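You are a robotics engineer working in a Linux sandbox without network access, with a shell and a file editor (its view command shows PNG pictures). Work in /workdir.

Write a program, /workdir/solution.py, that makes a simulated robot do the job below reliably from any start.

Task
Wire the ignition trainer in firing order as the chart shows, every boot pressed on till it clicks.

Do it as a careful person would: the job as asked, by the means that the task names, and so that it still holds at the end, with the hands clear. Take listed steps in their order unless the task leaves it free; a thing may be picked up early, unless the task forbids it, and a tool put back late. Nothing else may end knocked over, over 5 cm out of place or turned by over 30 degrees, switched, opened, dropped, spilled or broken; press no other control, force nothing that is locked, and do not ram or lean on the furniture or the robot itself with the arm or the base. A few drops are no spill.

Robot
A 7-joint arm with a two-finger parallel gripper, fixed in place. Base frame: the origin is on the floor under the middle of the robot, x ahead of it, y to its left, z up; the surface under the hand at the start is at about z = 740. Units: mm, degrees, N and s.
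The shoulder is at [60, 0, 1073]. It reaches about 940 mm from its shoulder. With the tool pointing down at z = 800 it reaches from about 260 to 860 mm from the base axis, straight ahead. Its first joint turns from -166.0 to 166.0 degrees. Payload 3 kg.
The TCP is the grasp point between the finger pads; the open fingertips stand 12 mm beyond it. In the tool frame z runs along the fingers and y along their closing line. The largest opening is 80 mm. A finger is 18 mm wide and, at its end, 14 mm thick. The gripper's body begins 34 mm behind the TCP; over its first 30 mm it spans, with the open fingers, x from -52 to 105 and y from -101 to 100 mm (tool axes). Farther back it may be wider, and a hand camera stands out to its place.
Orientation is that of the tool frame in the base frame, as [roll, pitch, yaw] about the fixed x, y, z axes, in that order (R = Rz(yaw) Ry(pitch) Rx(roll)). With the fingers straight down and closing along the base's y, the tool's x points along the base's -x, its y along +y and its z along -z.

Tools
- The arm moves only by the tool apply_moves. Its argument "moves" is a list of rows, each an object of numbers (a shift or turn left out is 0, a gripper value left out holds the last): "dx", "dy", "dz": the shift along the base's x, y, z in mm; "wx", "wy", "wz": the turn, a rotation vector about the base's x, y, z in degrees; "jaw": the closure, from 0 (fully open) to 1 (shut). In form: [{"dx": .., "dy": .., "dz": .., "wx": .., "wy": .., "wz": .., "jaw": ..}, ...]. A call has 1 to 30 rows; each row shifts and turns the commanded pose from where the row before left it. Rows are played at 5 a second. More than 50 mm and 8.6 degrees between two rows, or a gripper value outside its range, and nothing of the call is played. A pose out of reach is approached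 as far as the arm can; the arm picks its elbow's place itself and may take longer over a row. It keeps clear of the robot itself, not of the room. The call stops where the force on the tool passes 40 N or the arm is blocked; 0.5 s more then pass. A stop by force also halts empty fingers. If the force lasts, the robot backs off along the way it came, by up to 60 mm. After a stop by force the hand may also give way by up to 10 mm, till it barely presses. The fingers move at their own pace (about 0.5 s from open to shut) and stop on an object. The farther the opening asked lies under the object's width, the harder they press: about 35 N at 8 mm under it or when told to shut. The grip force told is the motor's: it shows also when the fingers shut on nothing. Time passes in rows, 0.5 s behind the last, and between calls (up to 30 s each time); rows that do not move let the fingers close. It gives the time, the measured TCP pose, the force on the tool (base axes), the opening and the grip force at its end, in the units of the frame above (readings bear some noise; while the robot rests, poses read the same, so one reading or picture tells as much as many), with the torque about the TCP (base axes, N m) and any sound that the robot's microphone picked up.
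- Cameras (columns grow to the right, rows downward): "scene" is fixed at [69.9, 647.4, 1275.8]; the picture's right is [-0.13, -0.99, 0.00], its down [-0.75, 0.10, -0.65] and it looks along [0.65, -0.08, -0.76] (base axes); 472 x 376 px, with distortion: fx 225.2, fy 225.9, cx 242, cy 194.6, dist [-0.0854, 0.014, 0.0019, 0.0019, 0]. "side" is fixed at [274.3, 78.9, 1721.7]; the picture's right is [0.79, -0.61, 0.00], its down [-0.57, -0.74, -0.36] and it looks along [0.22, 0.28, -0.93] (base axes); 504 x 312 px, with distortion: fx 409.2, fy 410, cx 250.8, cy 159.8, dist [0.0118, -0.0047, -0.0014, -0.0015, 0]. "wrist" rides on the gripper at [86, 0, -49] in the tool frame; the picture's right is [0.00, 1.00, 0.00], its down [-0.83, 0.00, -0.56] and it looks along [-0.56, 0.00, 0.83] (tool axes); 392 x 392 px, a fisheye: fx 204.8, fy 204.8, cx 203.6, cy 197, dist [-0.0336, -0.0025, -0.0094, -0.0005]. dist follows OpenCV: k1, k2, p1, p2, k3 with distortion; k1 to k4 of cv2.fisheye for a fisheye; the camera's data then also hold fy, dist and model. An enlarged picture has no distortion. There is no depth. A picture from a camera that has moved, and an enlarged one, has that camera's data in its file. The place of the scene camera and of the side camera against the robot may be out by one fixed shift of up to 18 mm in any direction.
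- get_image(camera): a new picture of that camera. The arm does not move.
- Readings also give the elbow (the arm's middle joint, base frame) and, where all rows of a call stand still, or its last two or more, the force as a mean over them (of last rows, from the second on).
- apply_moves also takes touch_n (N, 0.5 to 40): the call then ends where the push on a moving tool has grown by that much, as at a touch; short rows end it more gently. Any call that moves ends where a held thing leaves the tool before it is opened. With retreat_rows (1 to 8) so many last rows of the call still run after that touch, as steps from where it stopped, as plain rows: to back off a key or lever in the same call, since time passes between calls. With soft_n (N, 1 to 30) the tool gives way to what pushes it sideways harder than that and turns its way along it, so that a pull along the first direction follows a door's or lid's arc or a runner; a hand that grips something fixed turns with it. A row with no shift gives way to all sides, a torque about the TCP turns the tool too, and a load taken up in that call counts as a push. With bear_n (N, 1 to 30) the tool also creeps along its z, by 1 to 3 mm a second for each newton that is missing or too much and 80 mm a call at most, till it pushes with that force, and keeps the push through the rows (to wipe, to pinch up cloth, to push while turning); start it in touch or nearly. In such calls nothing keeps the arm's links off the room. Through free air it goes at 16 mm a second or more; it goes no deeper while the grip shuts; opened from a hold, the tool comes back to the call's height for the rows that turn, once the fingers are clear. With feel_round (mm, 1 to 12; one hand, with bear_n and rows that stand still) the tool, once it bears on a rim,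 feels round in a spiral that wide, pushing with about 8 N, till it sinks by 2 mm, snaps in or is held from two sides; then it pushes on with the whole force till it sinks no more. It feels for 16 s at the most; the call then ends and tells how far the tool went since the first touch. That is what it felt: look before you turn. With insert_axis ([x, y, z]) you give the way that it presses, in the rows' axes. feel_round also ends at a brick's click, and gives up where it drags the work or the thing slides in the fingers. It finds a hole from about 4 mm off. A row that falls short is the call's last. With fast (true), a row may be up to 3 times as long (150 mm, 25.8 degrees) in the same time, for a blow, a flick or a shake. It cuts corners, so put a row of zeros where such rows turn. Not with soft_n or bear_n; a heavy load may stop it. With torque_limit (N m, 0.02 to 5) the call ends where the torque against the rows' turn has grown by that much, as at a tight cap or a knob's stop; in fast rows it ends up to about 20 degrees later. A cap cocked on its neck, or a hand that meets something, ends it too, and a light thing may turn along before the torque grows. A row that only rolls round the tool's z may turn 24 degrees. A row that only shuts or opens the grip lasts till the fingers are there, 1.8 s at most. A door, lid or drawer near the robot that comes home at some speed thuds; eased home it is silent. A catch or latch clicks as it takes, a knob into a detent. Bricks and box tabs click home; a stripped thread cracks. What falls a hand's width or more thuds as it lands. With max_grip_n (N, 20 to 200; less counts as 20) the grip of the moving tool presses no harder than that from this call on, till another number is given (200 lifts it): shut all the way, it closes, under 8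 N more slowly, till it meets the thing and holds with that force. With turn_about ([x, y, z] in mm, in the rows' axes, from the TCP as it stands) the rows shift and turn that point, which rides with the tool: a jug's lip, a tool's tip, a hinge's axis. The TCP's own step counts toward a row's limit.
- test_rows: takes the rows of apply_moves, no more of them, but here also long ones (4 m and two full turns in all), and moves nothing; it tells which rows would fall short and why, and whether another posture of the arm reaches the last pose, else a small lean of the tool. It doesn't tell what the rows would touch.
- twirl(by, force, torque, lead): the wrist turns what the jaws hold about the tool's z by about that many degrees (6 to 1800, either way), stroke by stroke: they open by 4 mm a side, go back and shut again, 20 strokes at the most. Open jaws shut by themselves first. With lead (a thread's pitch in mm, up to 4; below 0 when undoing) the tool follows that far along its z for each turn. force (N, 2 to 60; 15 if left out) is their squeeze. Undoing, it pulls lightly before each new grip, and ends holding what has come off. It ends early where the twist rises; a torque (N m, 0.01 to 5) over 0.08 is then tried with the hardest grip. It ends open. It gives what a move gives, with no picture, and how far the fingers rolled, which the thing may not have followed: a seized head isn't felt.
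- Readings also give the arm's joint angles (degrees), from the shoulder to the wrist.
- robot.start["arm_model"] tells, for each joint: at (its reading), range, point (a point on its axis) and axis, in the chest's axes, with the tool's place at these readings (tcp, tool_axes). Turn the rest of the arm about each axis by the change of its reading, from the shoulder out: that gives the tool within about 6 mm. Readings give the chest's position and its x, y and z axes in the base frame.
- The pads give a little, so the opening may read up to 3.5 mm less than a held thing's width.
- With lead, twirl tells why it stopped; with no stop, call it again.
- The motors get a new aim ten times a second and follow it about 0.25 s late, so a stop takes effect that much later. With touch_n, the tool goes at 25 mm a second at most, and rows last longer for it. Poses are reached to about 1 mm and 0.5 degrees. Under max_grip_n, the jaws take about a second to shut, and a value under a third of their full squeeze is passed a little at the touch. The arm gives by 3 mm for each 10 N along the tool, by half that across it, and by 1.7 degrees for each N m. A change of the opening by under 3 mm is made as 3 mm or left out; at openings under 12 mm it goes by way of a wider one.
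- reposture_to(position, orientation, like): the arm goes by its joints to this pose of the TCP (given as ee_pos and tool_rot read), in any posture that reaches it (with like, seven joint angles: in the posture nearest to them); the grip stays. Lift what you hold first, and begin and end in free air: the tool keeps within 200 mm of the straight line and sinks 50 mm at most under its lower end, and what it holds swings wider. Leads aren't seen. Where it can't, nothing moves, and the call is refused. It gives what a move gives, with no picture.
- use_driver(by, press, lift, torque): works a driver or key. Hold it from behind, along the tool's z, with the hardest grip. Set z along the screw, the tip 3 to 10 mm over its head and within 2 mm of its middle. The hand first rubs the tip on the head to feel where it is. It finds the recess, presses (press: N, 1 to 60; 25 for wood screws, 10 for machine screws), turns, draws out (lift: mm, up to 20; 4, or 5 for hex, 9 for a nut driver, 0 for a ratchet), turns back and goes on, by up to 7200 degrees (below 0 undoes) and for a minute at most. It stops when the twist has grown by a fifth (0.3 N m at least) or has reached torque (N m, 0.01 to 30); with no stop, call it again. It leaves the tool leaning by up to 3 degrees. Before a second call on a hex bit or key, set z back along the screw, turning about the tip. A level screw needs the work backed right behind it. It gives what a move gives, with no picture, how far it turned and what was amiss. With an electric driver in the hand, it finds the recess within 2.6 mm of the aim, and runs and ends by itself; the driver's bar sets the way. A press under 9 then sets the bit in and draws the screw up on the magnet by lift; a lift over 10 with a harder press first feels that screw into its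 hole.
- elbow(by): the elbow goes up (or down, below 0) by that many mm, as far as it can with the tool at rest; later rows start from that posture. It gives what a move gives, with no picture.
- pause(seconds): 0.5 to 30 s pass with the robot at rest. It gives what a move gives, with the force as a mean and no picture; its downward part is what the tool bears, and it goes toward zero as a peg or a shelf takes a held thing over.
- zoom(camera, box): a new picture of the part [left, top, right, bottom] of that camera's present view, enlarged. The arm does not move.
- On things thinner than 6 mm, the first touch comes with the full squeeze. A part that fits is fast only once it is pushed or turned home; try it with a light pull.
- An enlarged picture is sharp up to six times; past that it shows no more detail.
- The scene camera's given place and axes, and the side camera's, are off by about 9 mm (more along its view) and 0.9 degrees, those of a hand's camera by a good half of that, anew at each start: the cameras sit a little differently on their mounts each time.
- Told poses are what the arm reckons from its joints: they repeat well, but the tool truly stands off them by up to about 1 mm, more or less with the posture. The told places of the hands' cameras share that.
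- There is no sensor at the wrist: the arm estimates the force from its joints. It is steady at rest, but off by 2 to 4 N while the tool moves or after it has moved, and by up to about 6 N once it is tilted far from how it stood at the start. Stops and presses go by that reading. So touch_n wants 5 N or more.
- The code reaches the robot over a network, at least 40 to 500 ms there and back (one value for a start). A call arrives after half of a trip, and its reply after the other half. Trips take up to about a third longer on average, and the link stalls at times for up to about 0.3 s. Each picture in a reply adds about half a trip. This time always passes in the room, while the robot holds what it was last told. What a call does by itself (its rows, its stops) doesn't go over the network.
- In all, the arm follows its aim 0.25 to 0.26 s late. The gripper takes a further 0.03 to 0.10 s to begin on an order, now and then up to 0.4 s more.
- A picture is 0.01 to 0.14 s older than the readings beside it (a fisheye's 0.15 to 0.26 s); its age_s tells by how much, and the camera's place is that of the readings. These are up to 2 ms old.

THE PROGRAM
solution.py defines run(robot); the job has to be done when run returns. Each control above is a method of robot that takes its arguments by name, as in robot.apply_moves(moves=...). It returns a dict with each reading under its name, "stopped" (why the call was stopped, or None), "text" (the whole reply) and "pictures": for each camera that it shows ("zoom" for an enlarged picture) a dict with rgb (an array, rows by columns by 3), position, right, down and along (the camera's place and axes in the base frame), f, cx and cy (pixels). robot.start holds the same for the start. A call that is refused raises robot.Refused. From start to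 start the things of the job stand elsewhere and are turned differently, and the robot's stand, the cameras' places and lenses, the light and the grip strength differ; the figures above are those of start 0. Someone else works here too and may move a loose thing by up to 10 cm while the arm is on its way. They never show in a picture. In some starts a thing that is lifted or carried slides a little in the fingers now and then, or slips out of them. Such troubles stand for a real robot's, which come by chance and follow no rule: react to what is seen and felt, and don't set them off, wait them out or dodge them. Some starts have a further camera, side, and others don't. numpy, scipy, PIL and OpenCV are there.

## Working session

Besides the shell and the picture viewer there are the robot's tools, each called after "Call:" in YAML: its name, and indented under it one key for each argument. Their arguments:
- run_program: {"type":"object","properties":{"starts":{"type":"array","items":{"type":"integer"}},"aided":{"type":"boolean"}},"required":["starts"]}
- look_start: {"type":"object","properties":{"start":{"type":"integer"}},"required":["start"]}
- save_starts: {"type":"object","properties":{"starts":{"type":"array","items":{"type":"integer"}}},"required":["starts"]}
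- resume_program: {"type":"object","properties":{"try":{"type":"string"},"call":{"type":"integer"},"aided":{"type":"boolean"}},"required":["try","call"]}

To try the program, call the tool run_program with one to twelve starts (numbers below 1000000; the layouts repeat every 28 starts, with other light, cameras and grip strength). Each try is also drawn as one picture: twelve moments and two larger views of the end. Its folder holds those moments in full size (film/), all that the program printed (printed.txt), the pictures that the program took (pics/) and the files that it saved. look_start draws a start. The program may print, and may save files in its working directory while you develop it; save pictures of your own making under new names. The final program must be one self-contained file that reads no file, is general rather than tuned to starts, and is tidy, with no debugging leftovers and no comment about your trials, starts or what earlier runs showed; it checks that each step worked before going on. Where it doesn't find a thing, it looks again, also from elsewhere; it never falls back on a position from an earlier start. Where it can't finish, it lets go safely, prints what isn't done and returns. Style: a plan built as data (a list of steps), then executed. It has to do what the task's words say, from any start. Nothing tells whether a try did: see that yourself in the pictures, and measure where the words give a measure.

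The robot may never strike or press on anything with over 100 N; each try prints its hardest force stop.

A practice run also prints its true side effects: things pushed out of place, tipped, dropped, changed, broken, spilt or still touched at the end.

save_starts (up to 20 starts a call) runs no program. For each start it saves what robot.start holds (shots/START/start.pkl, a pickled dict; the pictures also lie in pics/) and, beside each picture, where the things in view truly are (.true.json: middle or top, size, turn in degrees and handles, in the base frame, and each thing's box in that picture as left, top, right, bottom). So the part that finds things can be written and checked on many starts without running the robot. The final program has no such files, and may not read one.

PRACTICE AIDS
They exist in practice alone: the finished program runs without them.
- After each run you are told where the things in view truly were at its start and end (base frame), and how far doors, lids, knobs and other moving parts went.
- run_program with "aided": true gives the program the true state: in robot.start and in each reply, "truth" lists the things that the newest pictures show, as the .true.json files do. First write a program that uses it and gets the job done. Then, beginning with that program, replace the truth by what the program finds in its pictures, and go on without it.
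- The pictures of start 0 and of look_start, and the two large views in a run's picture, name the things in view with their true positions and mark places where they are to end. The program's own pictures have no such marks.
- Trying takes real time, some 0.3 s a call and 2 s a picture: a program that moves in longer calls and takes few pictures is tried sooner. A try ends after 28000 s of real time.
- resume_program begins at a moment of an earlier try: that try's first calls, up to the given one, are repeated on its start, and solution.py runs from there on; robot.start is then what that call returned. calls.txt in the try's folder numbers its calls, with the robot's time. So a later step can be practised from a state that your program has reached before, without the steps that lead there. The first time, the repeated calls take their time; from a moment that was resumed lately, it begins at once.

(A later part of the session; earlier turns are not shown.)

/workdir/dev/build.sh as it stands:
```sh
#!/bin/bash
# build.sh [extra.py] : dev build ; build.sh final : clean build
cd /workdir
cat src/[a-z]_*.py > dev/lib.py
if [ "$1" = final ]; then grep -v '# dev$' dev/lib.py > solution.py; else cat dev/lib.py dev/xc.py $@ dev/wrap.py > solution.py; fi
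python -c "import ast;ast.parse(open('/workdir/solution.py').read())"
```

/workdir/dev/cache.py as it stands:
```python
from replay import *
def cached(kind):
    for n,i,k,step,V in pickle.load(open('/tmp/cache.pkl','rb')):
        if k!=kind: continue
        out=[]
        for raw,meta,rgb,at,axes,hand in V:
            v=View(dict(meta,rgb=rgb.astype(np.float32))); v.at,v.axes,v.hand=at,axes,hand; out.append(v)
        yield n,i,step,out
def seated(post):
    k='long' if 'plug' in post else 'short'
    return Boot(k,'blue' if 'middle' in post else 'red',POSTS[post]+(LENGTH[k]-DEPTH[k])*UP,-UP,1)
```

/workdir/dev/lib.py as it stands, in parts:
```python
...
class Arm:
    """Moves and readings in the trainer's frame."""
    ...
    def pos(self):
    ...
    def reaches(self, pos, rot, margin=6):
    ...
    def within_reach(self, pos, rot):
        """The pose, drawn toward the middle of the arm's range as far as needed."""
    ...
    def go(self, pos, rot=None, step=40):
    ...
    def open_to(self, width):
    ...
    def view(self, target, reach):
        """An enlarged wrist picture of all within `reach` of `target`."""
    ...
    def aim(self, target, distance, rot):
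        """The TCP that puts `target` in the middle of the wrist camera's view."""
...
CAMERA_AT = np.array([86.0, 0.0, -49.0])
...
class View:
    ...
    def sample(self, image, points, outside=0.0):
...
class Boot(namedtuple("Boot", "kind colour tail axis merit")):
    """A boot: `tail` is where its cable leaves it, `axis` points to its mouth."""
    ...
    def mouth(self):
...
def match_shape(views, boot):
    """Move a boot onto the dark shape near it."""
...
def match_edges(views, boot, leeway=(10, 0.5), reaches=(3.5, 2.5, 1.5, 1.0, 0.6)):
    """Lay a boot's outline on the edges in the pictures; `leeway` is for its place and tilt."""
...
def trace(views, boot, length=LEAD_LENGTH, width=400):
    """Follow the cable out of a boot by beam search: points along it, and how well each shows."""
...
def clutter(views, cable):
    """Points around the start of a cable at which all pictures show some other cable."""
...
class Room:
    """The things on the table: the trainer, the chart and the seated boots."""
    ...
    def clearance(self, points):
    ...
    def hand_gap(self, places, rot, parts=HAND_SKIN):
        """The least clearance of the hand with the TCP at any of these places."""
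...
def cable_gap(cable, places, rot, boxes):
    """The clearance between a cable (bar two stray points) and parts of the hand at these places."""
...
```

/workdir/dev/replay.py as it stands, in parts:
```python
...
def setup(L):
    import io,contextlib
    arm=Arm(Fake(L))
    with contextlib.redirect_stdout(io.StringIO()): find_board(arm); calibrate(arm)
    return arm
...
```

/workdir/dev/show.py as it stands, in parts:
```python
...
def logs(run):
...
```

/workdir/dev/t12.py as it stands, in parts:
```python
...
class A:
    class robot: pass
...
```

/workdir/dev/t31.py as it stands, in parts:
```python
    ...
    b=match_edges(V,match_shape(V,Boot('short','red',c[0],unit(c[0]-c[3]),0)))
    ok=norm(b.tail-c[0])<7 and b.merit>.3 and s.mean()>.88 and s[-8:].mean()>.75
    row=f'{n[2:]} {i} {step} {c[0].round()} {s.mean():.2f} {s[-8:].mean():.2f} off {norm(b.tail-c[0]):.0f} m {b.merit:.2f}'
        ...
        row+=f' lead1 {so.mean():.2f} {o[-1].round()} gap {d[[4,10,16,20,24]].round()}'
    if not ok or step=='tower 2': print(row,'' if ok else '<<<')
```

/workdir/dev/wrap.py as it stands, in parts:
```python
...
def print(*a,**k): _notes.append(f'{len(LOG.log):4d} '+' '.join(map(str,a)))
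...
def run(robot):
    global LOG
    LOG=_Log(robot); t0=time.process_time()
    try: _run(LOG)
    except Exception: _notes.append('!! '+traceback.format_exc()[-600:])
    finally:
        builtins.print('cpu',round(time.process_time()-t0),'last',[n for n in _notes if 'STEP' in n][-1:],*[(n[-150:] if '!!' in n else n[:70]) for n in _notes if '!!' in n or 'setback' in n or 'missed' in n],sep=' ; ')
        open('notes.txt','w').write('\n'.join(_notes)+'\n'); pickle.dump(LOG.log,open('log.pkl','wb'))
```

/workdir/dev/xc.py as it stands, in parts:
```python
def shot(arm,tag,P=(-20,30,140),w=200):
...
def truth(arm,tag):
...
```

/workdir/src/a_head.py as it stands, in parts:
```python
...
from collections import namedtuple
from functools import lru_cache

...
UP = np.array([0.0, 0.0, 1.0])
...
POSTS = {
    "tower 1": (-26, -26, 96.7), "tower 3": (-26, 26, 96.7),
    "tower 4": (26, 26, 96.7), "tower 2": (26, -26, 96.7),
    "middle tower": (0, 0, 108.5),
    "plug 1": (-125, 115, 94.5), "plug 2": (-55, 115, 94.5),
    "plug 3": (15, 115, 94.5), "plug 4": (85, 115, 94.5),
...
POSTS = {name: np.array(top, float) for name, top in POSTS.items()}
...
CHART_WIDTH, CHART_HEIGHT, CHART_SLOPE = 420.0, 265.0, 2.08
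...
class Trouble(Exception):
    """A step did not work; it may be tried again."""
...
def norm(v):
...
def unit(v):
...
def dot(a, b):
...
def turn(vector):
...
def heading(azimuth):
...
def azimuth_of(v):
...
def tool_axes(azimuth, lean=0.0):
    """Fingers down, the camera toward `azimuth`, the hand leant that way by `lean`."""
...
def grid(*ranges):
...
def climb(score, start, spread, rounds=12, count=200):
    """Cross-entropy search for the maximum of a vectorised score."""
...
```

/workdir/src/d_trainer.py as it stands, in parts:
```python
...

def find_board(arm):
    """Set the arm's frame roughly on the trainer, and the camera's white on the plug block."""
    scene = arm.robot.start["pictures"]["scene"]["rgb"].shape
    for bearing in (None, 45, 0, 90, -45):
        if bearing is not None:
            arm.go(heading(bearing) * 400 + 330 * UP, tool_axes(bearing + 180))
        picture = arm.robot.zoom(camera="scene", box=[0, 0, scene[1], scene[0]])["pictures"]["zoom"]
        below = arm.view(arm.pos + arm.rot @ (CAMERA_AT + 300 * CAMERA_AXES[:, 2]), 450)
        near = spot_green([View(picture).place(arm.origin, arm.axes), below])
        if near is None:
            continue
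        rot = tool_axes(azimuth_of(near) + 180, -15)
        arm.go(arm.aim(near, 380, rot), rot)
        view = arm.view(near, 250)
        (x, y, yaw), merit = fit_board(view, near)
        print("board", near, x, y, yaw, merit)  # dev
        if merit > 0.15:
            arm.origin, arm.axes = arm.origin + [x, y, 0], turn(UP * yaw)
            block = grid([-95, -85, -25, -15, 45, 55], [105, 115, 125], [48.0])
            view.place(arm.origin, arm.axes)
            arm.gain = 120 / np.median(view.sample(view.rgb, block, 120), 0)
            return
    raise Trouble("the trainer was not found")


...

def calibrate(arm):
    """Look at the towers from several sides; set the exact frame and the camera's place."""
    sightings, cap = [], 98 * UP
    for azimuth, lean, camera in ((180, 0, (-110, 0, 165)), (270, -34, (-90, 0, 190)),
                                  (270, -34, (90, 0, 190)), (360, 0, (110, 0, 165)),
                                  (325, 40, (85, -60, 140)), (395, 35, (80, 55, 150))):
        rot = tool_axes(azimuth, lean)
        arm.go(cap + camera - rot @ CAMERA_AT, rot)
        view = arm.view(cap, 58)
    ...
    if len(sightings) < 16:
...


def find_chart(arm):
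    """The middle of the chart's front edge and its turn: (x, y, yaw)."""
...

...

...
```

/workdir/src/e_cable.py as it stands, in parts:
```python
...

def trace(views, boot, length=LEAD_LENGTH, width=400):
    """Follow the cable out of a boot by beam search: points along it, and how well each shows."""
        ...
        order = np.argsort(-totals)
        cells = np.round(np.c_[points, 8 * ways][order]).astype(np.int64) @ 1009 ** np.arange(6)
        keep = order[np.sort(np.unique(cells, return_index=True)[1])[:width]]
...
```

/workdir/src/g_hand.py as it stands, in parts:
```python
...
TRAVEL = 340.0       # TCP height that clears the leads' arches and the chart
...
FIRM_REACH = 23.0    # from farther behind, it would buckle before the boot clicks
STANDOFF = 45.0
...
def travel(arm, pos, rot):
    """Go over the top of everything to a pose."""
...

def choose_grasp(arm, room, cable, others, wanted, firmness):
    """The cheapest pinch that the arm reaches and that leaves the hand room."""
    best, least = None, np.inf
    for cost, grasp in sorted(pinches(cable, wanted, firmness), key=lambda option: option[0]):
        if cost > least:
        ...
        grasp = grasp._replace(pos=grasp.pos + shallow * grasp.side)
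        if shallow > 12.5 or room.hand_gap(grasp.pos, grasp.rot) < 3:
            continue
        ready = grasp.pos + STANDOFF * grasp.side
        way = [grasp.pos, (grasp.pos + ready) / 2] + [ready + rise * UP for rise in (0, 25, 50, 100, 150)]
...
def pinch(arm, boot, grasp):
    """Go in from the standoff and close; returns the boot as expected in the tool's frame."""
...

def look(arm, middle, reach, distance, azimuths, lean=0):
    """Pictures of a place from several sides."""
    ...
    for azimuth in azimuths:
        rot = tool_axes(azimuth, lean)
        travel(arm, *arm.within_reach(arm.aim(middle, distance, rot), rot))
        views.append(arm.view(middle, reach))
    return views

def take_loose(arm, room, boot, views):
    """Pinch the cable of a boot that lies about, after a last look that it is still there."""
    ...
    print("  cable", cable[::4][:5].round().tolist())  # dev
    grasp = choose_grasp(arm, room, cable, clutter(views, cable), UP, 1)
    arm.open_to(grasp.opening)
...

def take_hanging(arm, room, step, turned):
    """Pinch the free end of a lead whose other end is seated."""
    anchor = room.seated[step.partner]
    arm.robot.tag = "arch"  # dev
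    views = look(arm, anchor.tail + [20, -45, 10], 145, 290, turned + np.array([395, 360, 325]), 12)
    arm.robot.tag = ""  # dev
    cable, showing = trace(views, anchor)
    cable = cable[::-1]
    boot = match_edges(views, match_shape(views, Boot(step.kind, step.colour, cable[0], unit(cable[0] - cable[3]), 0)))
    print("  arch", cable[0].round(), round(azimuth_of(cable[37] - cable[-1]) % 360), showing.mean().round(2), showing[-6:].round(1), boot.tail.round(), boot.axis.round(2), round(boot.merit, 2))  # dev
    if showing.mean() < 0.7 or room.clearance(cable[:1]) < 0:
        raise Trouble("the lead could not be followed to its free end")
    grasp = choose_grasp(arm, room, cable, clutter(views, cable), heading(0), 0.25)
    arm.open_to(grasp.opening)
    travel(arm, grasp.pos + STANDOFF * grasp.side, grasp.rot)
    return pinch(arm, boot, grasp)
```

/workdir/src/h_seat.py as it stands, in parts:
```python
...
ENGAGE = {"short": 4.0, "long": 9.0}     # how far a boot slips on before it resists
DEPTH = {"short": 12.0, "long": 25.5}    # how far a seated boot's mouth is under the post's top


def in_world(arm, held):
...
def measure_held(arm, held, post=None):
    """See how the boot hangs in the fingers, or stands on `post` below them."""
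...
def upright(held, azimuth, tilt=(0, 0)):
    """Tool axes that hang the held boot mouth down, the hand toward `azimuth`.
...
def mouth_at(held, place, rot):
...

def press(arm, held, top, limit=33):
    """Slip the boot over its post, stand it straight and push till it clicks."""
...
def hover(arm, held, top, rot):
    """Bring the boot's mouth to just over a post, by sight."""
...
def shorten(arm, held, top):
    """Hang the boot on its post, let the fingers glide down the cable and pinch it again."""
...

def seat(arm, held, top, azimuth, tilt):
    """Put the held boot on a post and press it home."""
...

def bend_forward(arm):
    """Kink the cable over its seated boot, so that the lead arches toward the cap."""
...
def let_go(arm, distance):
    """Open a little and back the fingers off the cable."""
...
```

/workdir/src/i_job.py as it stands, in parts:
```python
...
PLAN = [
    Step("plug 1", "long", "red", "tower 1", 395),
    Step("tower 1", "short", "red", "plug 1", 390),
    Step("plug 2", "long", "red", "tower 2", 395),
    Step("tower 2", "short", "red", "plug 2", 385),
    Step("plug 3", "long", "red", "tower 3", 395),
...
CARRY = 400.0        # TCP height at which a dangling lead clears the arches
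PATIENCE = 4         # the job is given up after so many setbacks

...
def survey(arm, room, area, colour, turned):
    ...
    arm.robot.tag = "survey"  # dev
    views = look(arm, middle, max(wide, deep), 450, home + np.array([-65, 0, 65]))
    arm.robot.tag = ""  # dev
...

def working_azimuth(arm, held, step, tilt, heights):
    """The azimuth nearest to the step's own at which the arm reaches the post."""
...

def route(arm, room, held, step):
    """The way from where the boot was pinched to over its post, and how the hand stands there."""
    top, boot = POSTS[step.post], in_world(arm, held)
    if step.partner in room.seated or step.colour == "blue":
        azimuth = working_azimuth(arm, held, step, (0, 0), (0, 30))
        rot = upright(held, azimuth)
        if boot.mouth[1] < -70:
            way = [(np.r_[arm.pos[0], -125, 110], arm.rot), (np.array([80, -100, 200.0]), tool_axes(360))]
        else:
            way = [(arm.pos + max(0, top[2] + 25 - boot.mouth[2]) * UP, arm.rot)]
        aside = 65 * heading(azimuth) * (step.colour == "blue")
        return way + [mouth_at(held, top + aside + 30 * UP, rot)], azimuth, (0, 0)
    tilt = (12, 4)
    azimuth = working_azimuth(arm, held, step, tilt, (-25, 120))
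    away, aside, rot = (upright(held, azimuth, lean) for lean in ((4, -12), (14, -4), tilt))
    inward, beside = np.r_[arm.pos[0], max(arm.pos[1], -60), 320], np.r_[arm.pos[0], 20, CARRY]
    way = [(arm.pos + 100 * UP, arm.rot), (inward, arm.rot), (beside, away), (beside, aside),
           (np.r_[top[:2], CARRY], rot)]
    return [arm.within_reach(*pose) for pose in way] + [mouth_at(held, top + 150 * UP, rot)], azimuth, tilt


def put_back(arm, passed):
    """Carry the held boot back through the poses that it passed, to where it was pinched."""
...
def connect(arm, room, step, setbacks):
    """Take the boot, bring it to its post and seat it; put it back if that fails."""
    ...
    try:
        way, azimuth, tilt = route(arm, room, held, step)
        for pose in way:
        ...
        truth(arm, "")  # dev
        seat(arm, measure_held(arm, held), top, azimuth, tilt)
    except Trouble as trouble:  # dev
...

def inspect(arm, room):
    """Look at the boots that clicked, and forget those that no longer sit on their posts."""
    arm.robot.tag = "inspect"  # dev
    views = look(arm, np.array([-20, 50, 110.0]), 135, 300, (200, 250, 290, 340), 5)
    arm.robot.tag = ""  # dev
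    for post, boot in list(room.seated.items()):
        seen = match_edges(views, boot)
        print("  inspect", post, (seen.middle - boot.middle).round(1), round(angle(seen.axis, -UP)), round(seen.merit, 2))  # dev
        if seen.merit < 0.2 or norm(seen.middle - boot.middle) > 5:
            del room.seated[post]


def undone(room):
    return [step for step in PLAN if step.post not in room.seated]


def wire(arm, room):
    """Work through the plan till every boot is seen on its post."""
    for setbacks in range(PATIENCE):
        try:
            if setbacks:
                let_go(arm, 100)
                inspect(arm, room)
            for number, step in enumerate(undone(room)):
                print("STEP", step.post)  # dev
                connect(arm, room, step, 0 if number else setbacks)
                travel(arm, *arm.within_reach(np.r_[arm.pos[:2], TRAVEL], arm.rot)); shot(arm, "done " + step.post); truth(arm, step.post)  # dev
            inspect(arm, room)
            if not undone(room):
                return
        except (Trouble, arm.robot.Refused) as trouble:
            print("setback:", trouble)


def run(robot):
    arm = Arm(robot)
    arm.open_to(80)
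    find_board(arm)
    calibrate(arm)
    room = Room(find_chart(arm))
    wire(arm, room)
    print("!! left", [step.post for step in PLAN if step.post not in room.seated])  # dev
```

View /workdir/view/a.png

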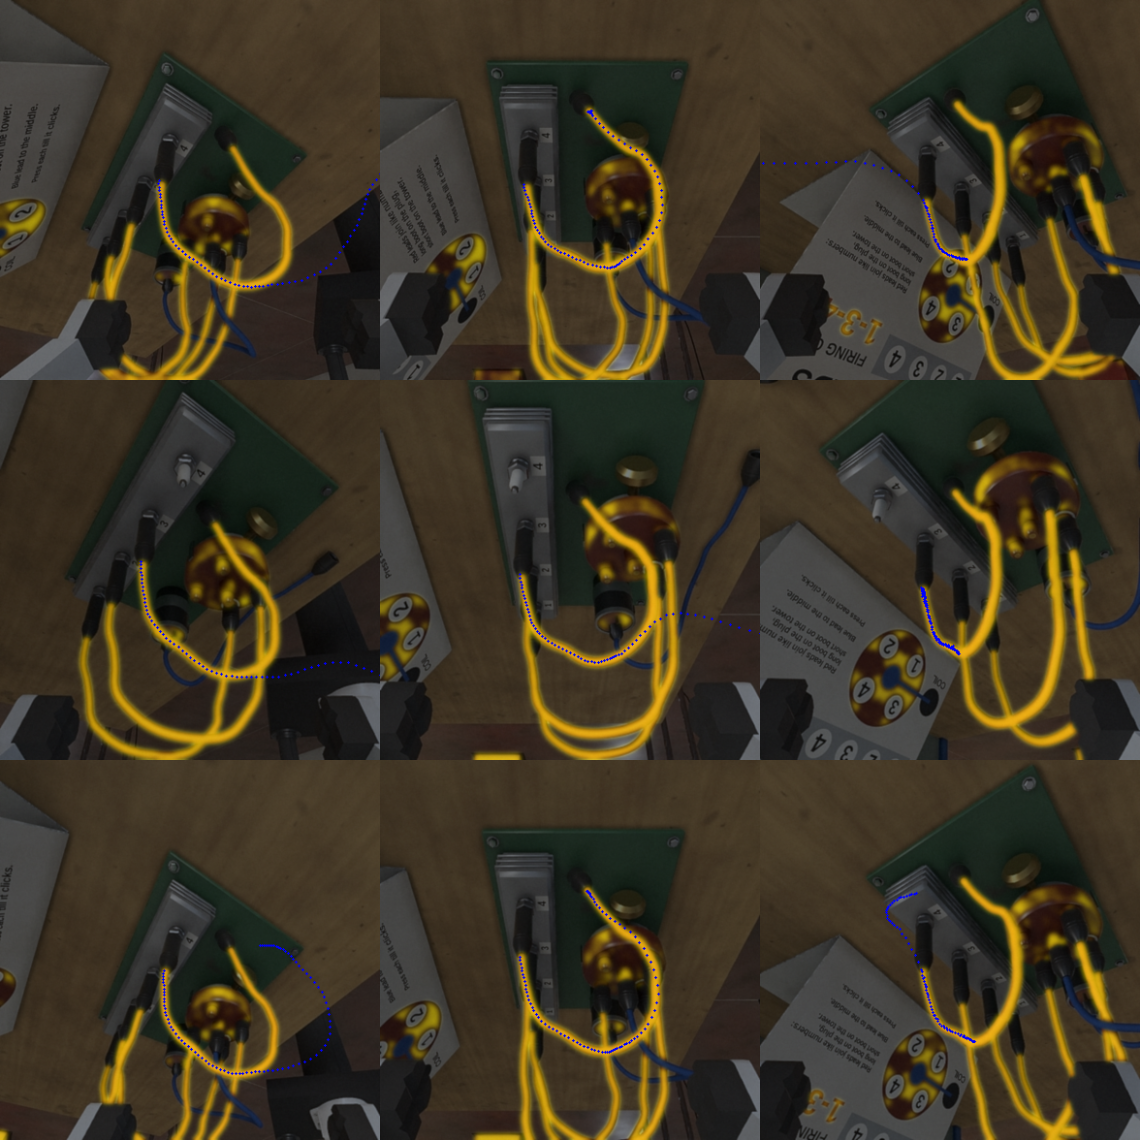

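```bash
cd /workdir; sed -i 's/cells = np.round(np.c_\[points, 8 \* ways\]\[order\])/cells = np.round(np.c_[points \/ 2, 5 * ways][order])/; s/length=LEAD_LENGTH, width=400/length=LEAD_LENGTH, width=600/' src/e_cable.py; dev/build.sh; cd dev; sed -i "s/    if not ok or step=='tower 2'/    if not ok/; s/norm(b.tail-c\[0\])<7/norm(b.tail-c[0])<9/" t31.py; time python t31.py
```

```text
6_start12 204 tower 2 [-64.  12.  71.] 0.87 0.78 off 9 m 0.20 lead1 0.90 [-63.  27. 258.] gap [58. 40. 29. 22. 15.] <<<
6_start12 243 tower 2 [-68.  11.  71.] 0.88 0.81 off 8 m 0.24 lead1 0.90 [-64.  27. 258.] gap [62. 43. 32. 24. 16.] <<<
6_start12 611 tower 1 [ 25. -21. 121.] 0.77 0.59 off 5 m 0.14 <<<
6_start12 643 tower 1 [ 18. -33. 125.] 0.74 0.33 off 14 m 0.13 <<<
6_start16 549 tower 1 [-33. -17. 125.] 0.80 0.54 off 13 m 0.27 <<<
6_start16 593 tower 1 [-46. -53. 130.] 0.84 0.75 off 27 m 0.14 <<<
6_start16 632 tower 1 [-32.  28. 171.] 0.79 0.75 off 24 m 0.21 <<<
real	0m46.050s
user	0m45.699s
sys	0m0.315s
```

```bash
cd /workdir; grep -h chart runs/03[456]*/notes.txt | awk '{printf "%.2f ",$NF}'; echo; grep -h board runs/03[456]*/notes.txt | awk '{printf "%.2f ",$NF}'; echo; grep -h calibrated runs/03[456]*/notes.txt | awk '{printf "%d/%.2f ",$3,$4}'; echo
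python - <<'E'
def sub(p,a,b):
    s=open(p).read(); assert s.count(a)==1,(p,a,s.count(a)); open(p,'w').write(s.replace(a,b))
def between(p,a,b,new):
    s=open(p).read(); i=s.index(a); j=s.index(b,i) if b else len(s); open(p,'w').write(s[:i]+new+s[j:])
g='src/g_hand.py'
sub(g,'''def choose_grasp(arm, room, cable, others, wanted, firmness):
    """The cheapest pinch that the arm reaches and that leaves the hand room."""
    best, least = None, np.inf
''','''def choose_grasp(arm, room, views, cable, wanted, firmness):
    """The cheapest pinch that the arm reaches, leaves the hand room and spares the fitted leads."""
    stubs = [trace(views, boot, 160)[0] for post, boot in room.seated.items()
             if "tower" in post and norm(boot.tail - cable[0]) < 130]
    fitted = np.vstack([np.empty((0, 3))] + stubs)
    others, best, least = np.r_[clutter(views, cable), fitted], None, np.inf
''')
sub(g,'''        if shallow > 12.5 or room.hand_gap(grasp.pos, grasp.rot) < 3:
            continue
''','''        between = np.array([[(-9, 9), (-grasp.opening / 2, grasp.opening / 2), (-25, 12)]])
        if (shallow > 12.5 or room.hand_gap(grasp.pos, grasp.rot) < 3
                or cable_gap(fitted, grasp.pos, grasp.rot, between) < 1):
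            continue
''')
between(g,'def look(','def take_loose','''def look(arm, middle, reach, distance, stances):
    """Pictures of a place, one for each (azimuth, lean) of the hand."""
    arm.open_to(80)
    views = []
    for azimuth, lean in stances:
        rot = tool_axes(azimuth, lean)
        travel(arm, *arm.within_reach(arm.aim(middle, distance, rot), rot))
        views.append(arm.view(middle, reach))
    return views


''')
sub(g,"choose_grasp(arm, room, cable, clutter(views, cable), UP, 1)","choose_grasp(arm, room, views, cable, UP, 1)")
between(g,'def take_hanging',None,'''def take_hanging(arm, room, step, turned):
    """Pinch the free end of a lead whose other end is seated."""
    anchor = room.seated[step.partner]
    arm.robot.tag = "arch"  # dev
    stances = np.array([(395, 12), (360, 12), (325, 12), (350, -15)]) + [turned, 0]
    views = look(arm, anchor.tail + [20, -45, 10], 145, 290, stances)
    arm.robot.tag = ""  # dev
    cable, showing = trace(views, anchor)
    cable = cable[::-1]
    boot = match_shape(views, Boot(step.kind, step.colour, cable[0], unit(cable[0] - cable[3]), 0))
    print("  arch", cable[0].round(), round(azimuth_of(cable[37] - cable[-1]) % 360), showing.mean().round(2), "off", norm(boot.tail - cable[0]).round(), round(boot.merit, 2))  # dev
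    if showing.mean() < 0.7 or boot.merit < 0.35 or norm(boot.tail - cable[0]) > 15 or room.clearance(cable[0]) < 0:
        raise Trouble("the lead could not be followed to its free end")
    grasp = choose_grasp(arm, room, views, cable, heading(0), 0.25)
    arm.open_to(grasp.opening)
    travel(arm, grasp.pos + STANDOFF * grasp.side, grasp.rot)
    return pinch(arm, boot, grasp)


''')
h='src/h_seat.py'
sub(h,"limit=33","limit=36")
between(h,'def seat(','def bend_forward','''def working_axes(arm, held, step, tilt):
    """The tool axes nearest to the step's azimuth with which the arm reaches the post."""
    places = POSTS[step.post] + np.outer([-DEPTH[held.kind], OVER[held.kind]], UP)
    for azimuth in range(step.azimuth, 310, -5):
        rot = upright(held, azimuth, tilt)
        if all(arm.reaches(*mouth_at(held, place, rot), margin=20) for place in places):
            print("  azimuth", azimuth)  # dev
            return azimuth, rot
    raise Trouble("the arm does not reach %s" % step.post)


def seat(arm, held, step, tilt):
    """Put the held boot on its post and press it home."""
    top = POSTS[step.post]
    for _ in range(3):
        held = measure_held(arm, held)
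        held = hover(arm, held, top, working_axes(arm, held, step, tilt)[1])
        if dot(held.tail, held.axis) > FIRM_REACH:
            held = shorten(arm, held, top)
        boot = in_world(arm, held)
        if norm(np.cross(top - boot.mouth, boot.axis)) < 7 and press(arm, held, top):
            return
        print("  missed"); shot(arm, "missed")  # dev
        arm.go(arm.pos + (DEPTH[held.kind] + 20) * UP, step=10)
    raise Trouble("the boot did not click")


''')
sub(h,'''DEPTH = {"short": 12.0, "long": 25.5}    # how far a seated boot's mouth is under the post's top
''','''DEPTH = {"short": 12.0, "long": 25.5}    # how far a seated boot's mouth is under the post's top
OVER = {"short": 30.0, "long": 150.0}    # how far over its post a boot arrives
''')
j='src/i_job.py'
sub(j,"PATIENCE = 4 ","PATIENCE = 8 ")
sub(j,"home + np.array([-65, 0, 65]))","[(home + side, 0) for side in (-65, 0, 65)])")
between(j,'def working_azimuth','def put_back','''def route(arm, room, held, step):
    """The way from where the boot was pinched to over its post, and the boot's tilt there."""
    top, boot = POSTS[step.post], in_world(arm, held)
    over = top + OVER[held.kind] * UP
    if step.partner in room.seated or step.colour == "blue":
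        azimuth, rot = working_axes(arm, held, step, (0, 0))
        if boot.mouth[1] < -70:
            way = [(np.r_[arm.pos[0], -125, 110], arm.rot), (np.array([80, -100, 200.0]), tool_axes(360))]
        else:
            way = [(arm.pos + max(0, top[2] + 25 - boot.mouth[2]) * UP, arm.rot)]
        return way + [mouth_at(held, over + 65 * heading(azimuth) * (step.colour == "blue"), rot)], (0, 0)
    # The dangling end has to come down between the plugs and the cap; leads from the left curl away from there.
    tilt = (11, 8) if arm.pos[0] < 0 else (12, 4)
    azimuth, rot = working_axes(arm, held, step, tilt)
    inward, beside = np.r_[arm.pos[0], max(arm.pos[1], -60), 320], np.r_[arm.pos[0], 20, CARRY]
    way = [(arm.pos + 100 * UP, arm.rot), (inward, arm.rot), (beside, upright(held, azimuth, (4, -12))),
           (beside, upright(held, azimuth, (14, -4))), (np.r_[top[:2], CARRY], rot)]
    return [arm.within_reach(*pose) for pose in way] + [mouth_at(held, over, rot)], tilt


''')
sub(j,"way, azimuth, tilt = route","way, tilt = route")
sub(j,"seat(arm, measure_held(arm, held), top, azimuth, tilt)","seat(arm, held, step, tilt)")
between(j,'def inspect','def undone','''def inspect(arm, room):
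    """Look at the posts whose boots clicked, and forget those that are bare or whose boot has risen."""
    arm.robot.tag = "inspect"  # dev
    views = look(arm, np.array([-20, 50, 110.0]), 135, 300, [(azimuth, 5) for azimuth in (200, 250, 290, 340)])
    arm.robot.tag = ""  # dev
    covers = [np.max([view.rubber, *view.cable.values()], 0) for view in views]
    for post, boot in list(room.seated.items()):
        spot = POSTS[post] + 2 * heading(np.arange(0, 360, 60))
        covered = sorted(view.sample(cover, spot, 1).mean() for view, cover in zip(views, covers))
        rise = (match_edges(views, boot).middle - boot.middle)[2]
        print("  inspect", post, np.round(covered, 1), round(rise, 1))  # dev
        if covered[1] < 0.35 or rise > 5:
            del room.seated[post]


''')
between(j,'def undone',None,'''def undone(room):
    return [step for step in PLAN if step.post not in room.seated]


def wire(arm, room):
    """Work through the plan till every boot is seen on its post."""
    for setbacks in range(PATIENCE):
        try:
            if setbacks:
                let_go(arm, 100)
                inspect(arm, room)
            for number, step in enumerate(undone(room)):
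                print("STEP", step.post)  # dev
                connect(arm, room, step, 0 if number else setbacks)
                travel(arm, *arm.within_reach(np.r_[arm.pos[:2], TRAVEL], arm.rot)); shot(arm, "done " + step.post); truth(arm, step.post)  # dev
            inspect(arm, room)
            if not undone(room):
                return
        except (Trouble, arm.robot.Refused) as trouble:
            print("setback:", trouble)
    with suppress(Trouble, arm.robot.Refused):
        let_go(arm, 100)
        travel(arm, *arm.within_reach(np.r_[arm.pos[:2], TRAVEL], arm.rot))


def run(robot):
    left = PLAN
    for turned in (0, -15, 15):
        try:
            arm = Arm(robot)
            arm.open_to(80)
            find_board(arm, turned)
            calibrate(arm, turned)
            room = Room(find_chart(arm))
        except (Trouble, robot.Refused) as trouble:
            print("setback:", trouble)
            continue
        wire(arm, room)
        left = undone(room)
        break
    if left:
        print("Not done: no boot is seated on", ", ".join(step.post for step in left))
    else:
        print("All nine boots clicked and were seen on their posts.")
    print("!! left", [step.post for step in left])  # dev
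''')
sub('src/a_head.py',"from functools import lru_cache","from contextlib import suppress\nfrom functools import lru_cache")
d='src/d_trainer.py'
sub(d,"def find_board(arm):","def find_board(arm, turned):")
sub(d,"tool_axes(azimuth_of(near) + 180, -15)","tool_axes(azimuth_of(near) + 180 + turned, -15)")
sub(d,"def calibrate(arm):","def calibrate(arm, turned):")
sub(d,'''        rot = tool_axes(azimuth, lean)
        arm.go(cap + camera - rot @ CAMERA_AT, rot)
''','''        rot = tool_axes(azimuth + turned, lean)
        arm.go(*arm.within_reach(cap + turn(UP * turned) @ camera - rot @ CAMERA_AT, rot))
''')
between(d,'def find_chart',None,'''def fit_chart(view):
    """Match the white foot of the chart: the middle of its front edge and its turn, and the fit's merit."""
    least, most = view.rgb.min(2), view.rgb.max(2)
    white = cv2.blur(((least > 85) & (least > 0.83 * most)).astype(np.float32), (3, 3))
    across, back = grid(np.arange(-245, 250, 10.0), np.arange(-35, 40, 10.0)).T
    points = np.c_[across, back, CHART_SLOPE * np.maximum(back, 0)]
    weight = np.where((abs(across) < CHART_WIDTH / 2) & (back > 0), 1, -1)

    def score(poses):
        placed = points @ turn(np.outer(-poses[:, 2], UP)) + (poses * [1, 1, 0])[:, None]
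        return view.sample(white, placed) @ weight / np.sum(weight > 0)

    poses = grid(np.arange(-200, 201, 20.0), np.arange(190, 400, 15.0), np.arange(-40, 41, 8.0))
    return climb(score, poses[score(poses).argmax()], [15, 10, 6])


def find_chart(arm):
    """Where the chart stands (x, y, yaw), or None if it shows from nowhere."""
    for x in (0, -120, 120):
        arm.go(np.array([x, 20, 330.0]), tool_axes(270))
        pose, merit = fit_chart(arm.view(np.array([0, 280, 60.0]), 400))
        print("chart", pose.round(), merit)  # dev
        if merit > 0.3:
            return pose
    return None


''')
sub('dev/replay.py',"find_board(arm); calibrate(arm)","find_board(arm,0); calibrate(arm,0)")
E
dev/build.sh; cd dev; cat > t31.py <<'E'
from cache import *
ARM={}
order=[s.post for s in PLAN]
for n,i,step,V in cached('arch'):
    a=seated(step.replace('tower','plug')); c,s=trace(V,a); c=c[::-1]
    b=match_shape(V,Boot('short','red',c[0],unit(c[0]-c[3]),0))
    odd=s.mean()<.89
    if odd: print(f'\n{n[2:]} {i} {step} {c[0].round()} {s.mean():.2f} off {norm(b.tail-c[0]):.0f} m {b.merit:.2f}')
    else: print(f'{norm(b.tail-c[0]):.0f}/{b.merit:.2f}',end=' ')
    if n.endswith('12') and i<300 or n=='036_start17':
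        if n not in ARM: ARM[n]=setup(logs(n)[0][1])
        room=Room(None); room.seated={p:seated(p) for p in order[:order.index(step)]}
        try: choose_grasp(ARM[n],room,V,c,heading(0),.25)
        except Trouble as t: print(t)
E
time python t31.py; grep grasp ../runs/036_start17/notes.txt | sed -n '2p;4p;6p;9p'
```

```text
0.80 0.79 0.72 0.77 0.77 0.72 0.72 0.72 0.78 0.84 0.72 0.71 0.81 0.77 0.77 
0.42 0.39 0.45 0.42 0.39 0.42 0.43 0.45 0.42 0.40 0.38 0.42 0.42 0.39 0.43 
24/0.42 28/0.42 28/0.55 28/0.57 28/0.50 28/0.36 28/0.45 28/0.44 28/0.45 24/0.55 28/0.48 28/0.44 24/0.48 24/0.43 28/0.49 
7/0.70 5/0.60 5/0.62 8/0.68 3/0.68 6/0.65 6/0.62 10/0.60 8/0.62 6/0.66 10/0.65 8/0.66 5/0.69 5/0.67 6/0.65 8/0.60 5/0.71 5/0.66 2/0.63 6/0.68 3/0.67 3/0.62 3/0.62 9/0.64 7/0.68 5/0.65 5/0.64 4/0.77 7/0.69 6/0.62 6/0.63 8/0.70 6/0.73   grasp [-84.  27. 127.] side [0.93 0.36 0.02] y [ 0.36 -0.92 -0.18] 72.0 45 29 (9, 3, 23, 38, 47) 83

6_start12 204 tower 2 [-64.  12.  71.] 0.87 off 11 m 0.43
  grasp [-42.   1. 139.] side [0.49 0.87 0.09] y [ 0.7  -0.33 -0.63] 72.0 45 34 (9, -10, 3, 10, 165) 144

6_start12 243 tower 2 [-68.  11.  71.] 0.88 off 8 m 0.45
  grasp [-55.  -8. 123.] side [-0.48 -0.88 -0.01] y [-0.63  0.34  0.7 ] 56.0 38 34 (4, 25, 1, 3, 90) 143
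6/0.68 3/0.76 
6_start12 611 tower 1 [ 25. -21. 121.] 0.77 off 5 m 0.33

6_start12 643 tower 1 [ 18. -33. 125.] 0.74 off 16 m 0.35
4/0.61 4/0.59 6/0.60 10/0.55 
6_start16 549 tower 1 [-33. -17. 125.] 0.80 off 15 m 0.44

6_start16 593 tower 1 [-46. -53. 130.] 0.84 off 22 m 0.28

6_start16 632 tower 1 [-32.  28. 171.] 0.79 off 16 m 0.44
3/0.69   grasp [-63.  29. 145.] side [ 0.95  0.26 -0.17] y [ 0.22 -0.95 -0.24] 96.0 45 29 (9, 7, 26, 34, 105) 98
5/0.62   grasp [-24.  16. 144.] side [ 1.    0.03 -0.07] y [ 0.   -0.89 -0.46] 88.0 45 24 (9, 19, 6, 4, 220) 87
8/0.65   grasp [69. 58. 80.] side [ 0.96  0.23 -0.15] y [ 0.17 -0.93 -0.34] 20.0 45 24 (11, 0, 57, 43, 188) 29
2/0.75   grasp [126.  53.  69.] side [ 0.93  0.37 -0.03] y [ 0.34 -0.87 -0.37] 16.0 45 24 (16, 4, 63, 77, 222) 19
4/0.63 5/0.62 7/0.66 4/0.79 5/0.76 3/0.62 6/0.66 7/0.63 4/0.58 4/0.68 4/0.65 5/0.64 13/0.60   97   grasp [-63.  30. 142.] side [ 0.96  0.24 -0.13] y [ 0.17 -0.9  -0.4 ] 88.0 45 24 (10, 15, 16, 19, 117) 88
 200   grasp [-24.  14. 146.] side [ 1.    0.04 -0.08] y [-0.   -0.9  -0.44] 96.0 45 24 (10, 20, 6, 8, 184) 92
 305   grasp [70. 59. 81.] side [ 0.96  0.23 -0.16] y [ 0.17 -0.94 -0.3 ] 20.0 45 24 (9, 2, 58, 44, 150) 24
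 469   grasp [127.  51.  72.] side [ 0.93  0.37 -0.04] y [ 0.34 -0.88 -0.34] 16.0 45 24 (18, 4, 67, 73, 230) 19
real	0m57.367s
user	0m56.348s
sys	0m1.279s
```

```bash
cd /workdir; sed -i 's/norm(boot.tail - cable\[0\]) > 15 or/norm(boot.tail - cable[0]) > 18 or/' src/g_hand.py; sed -i "s/(n\[-150:\] if '!!' in n else n\[:70\])/(n[-150:] if '!!' in n else n[:60])/" dev/wrap.py; dev/build.sh
```

```text
(no output)
```

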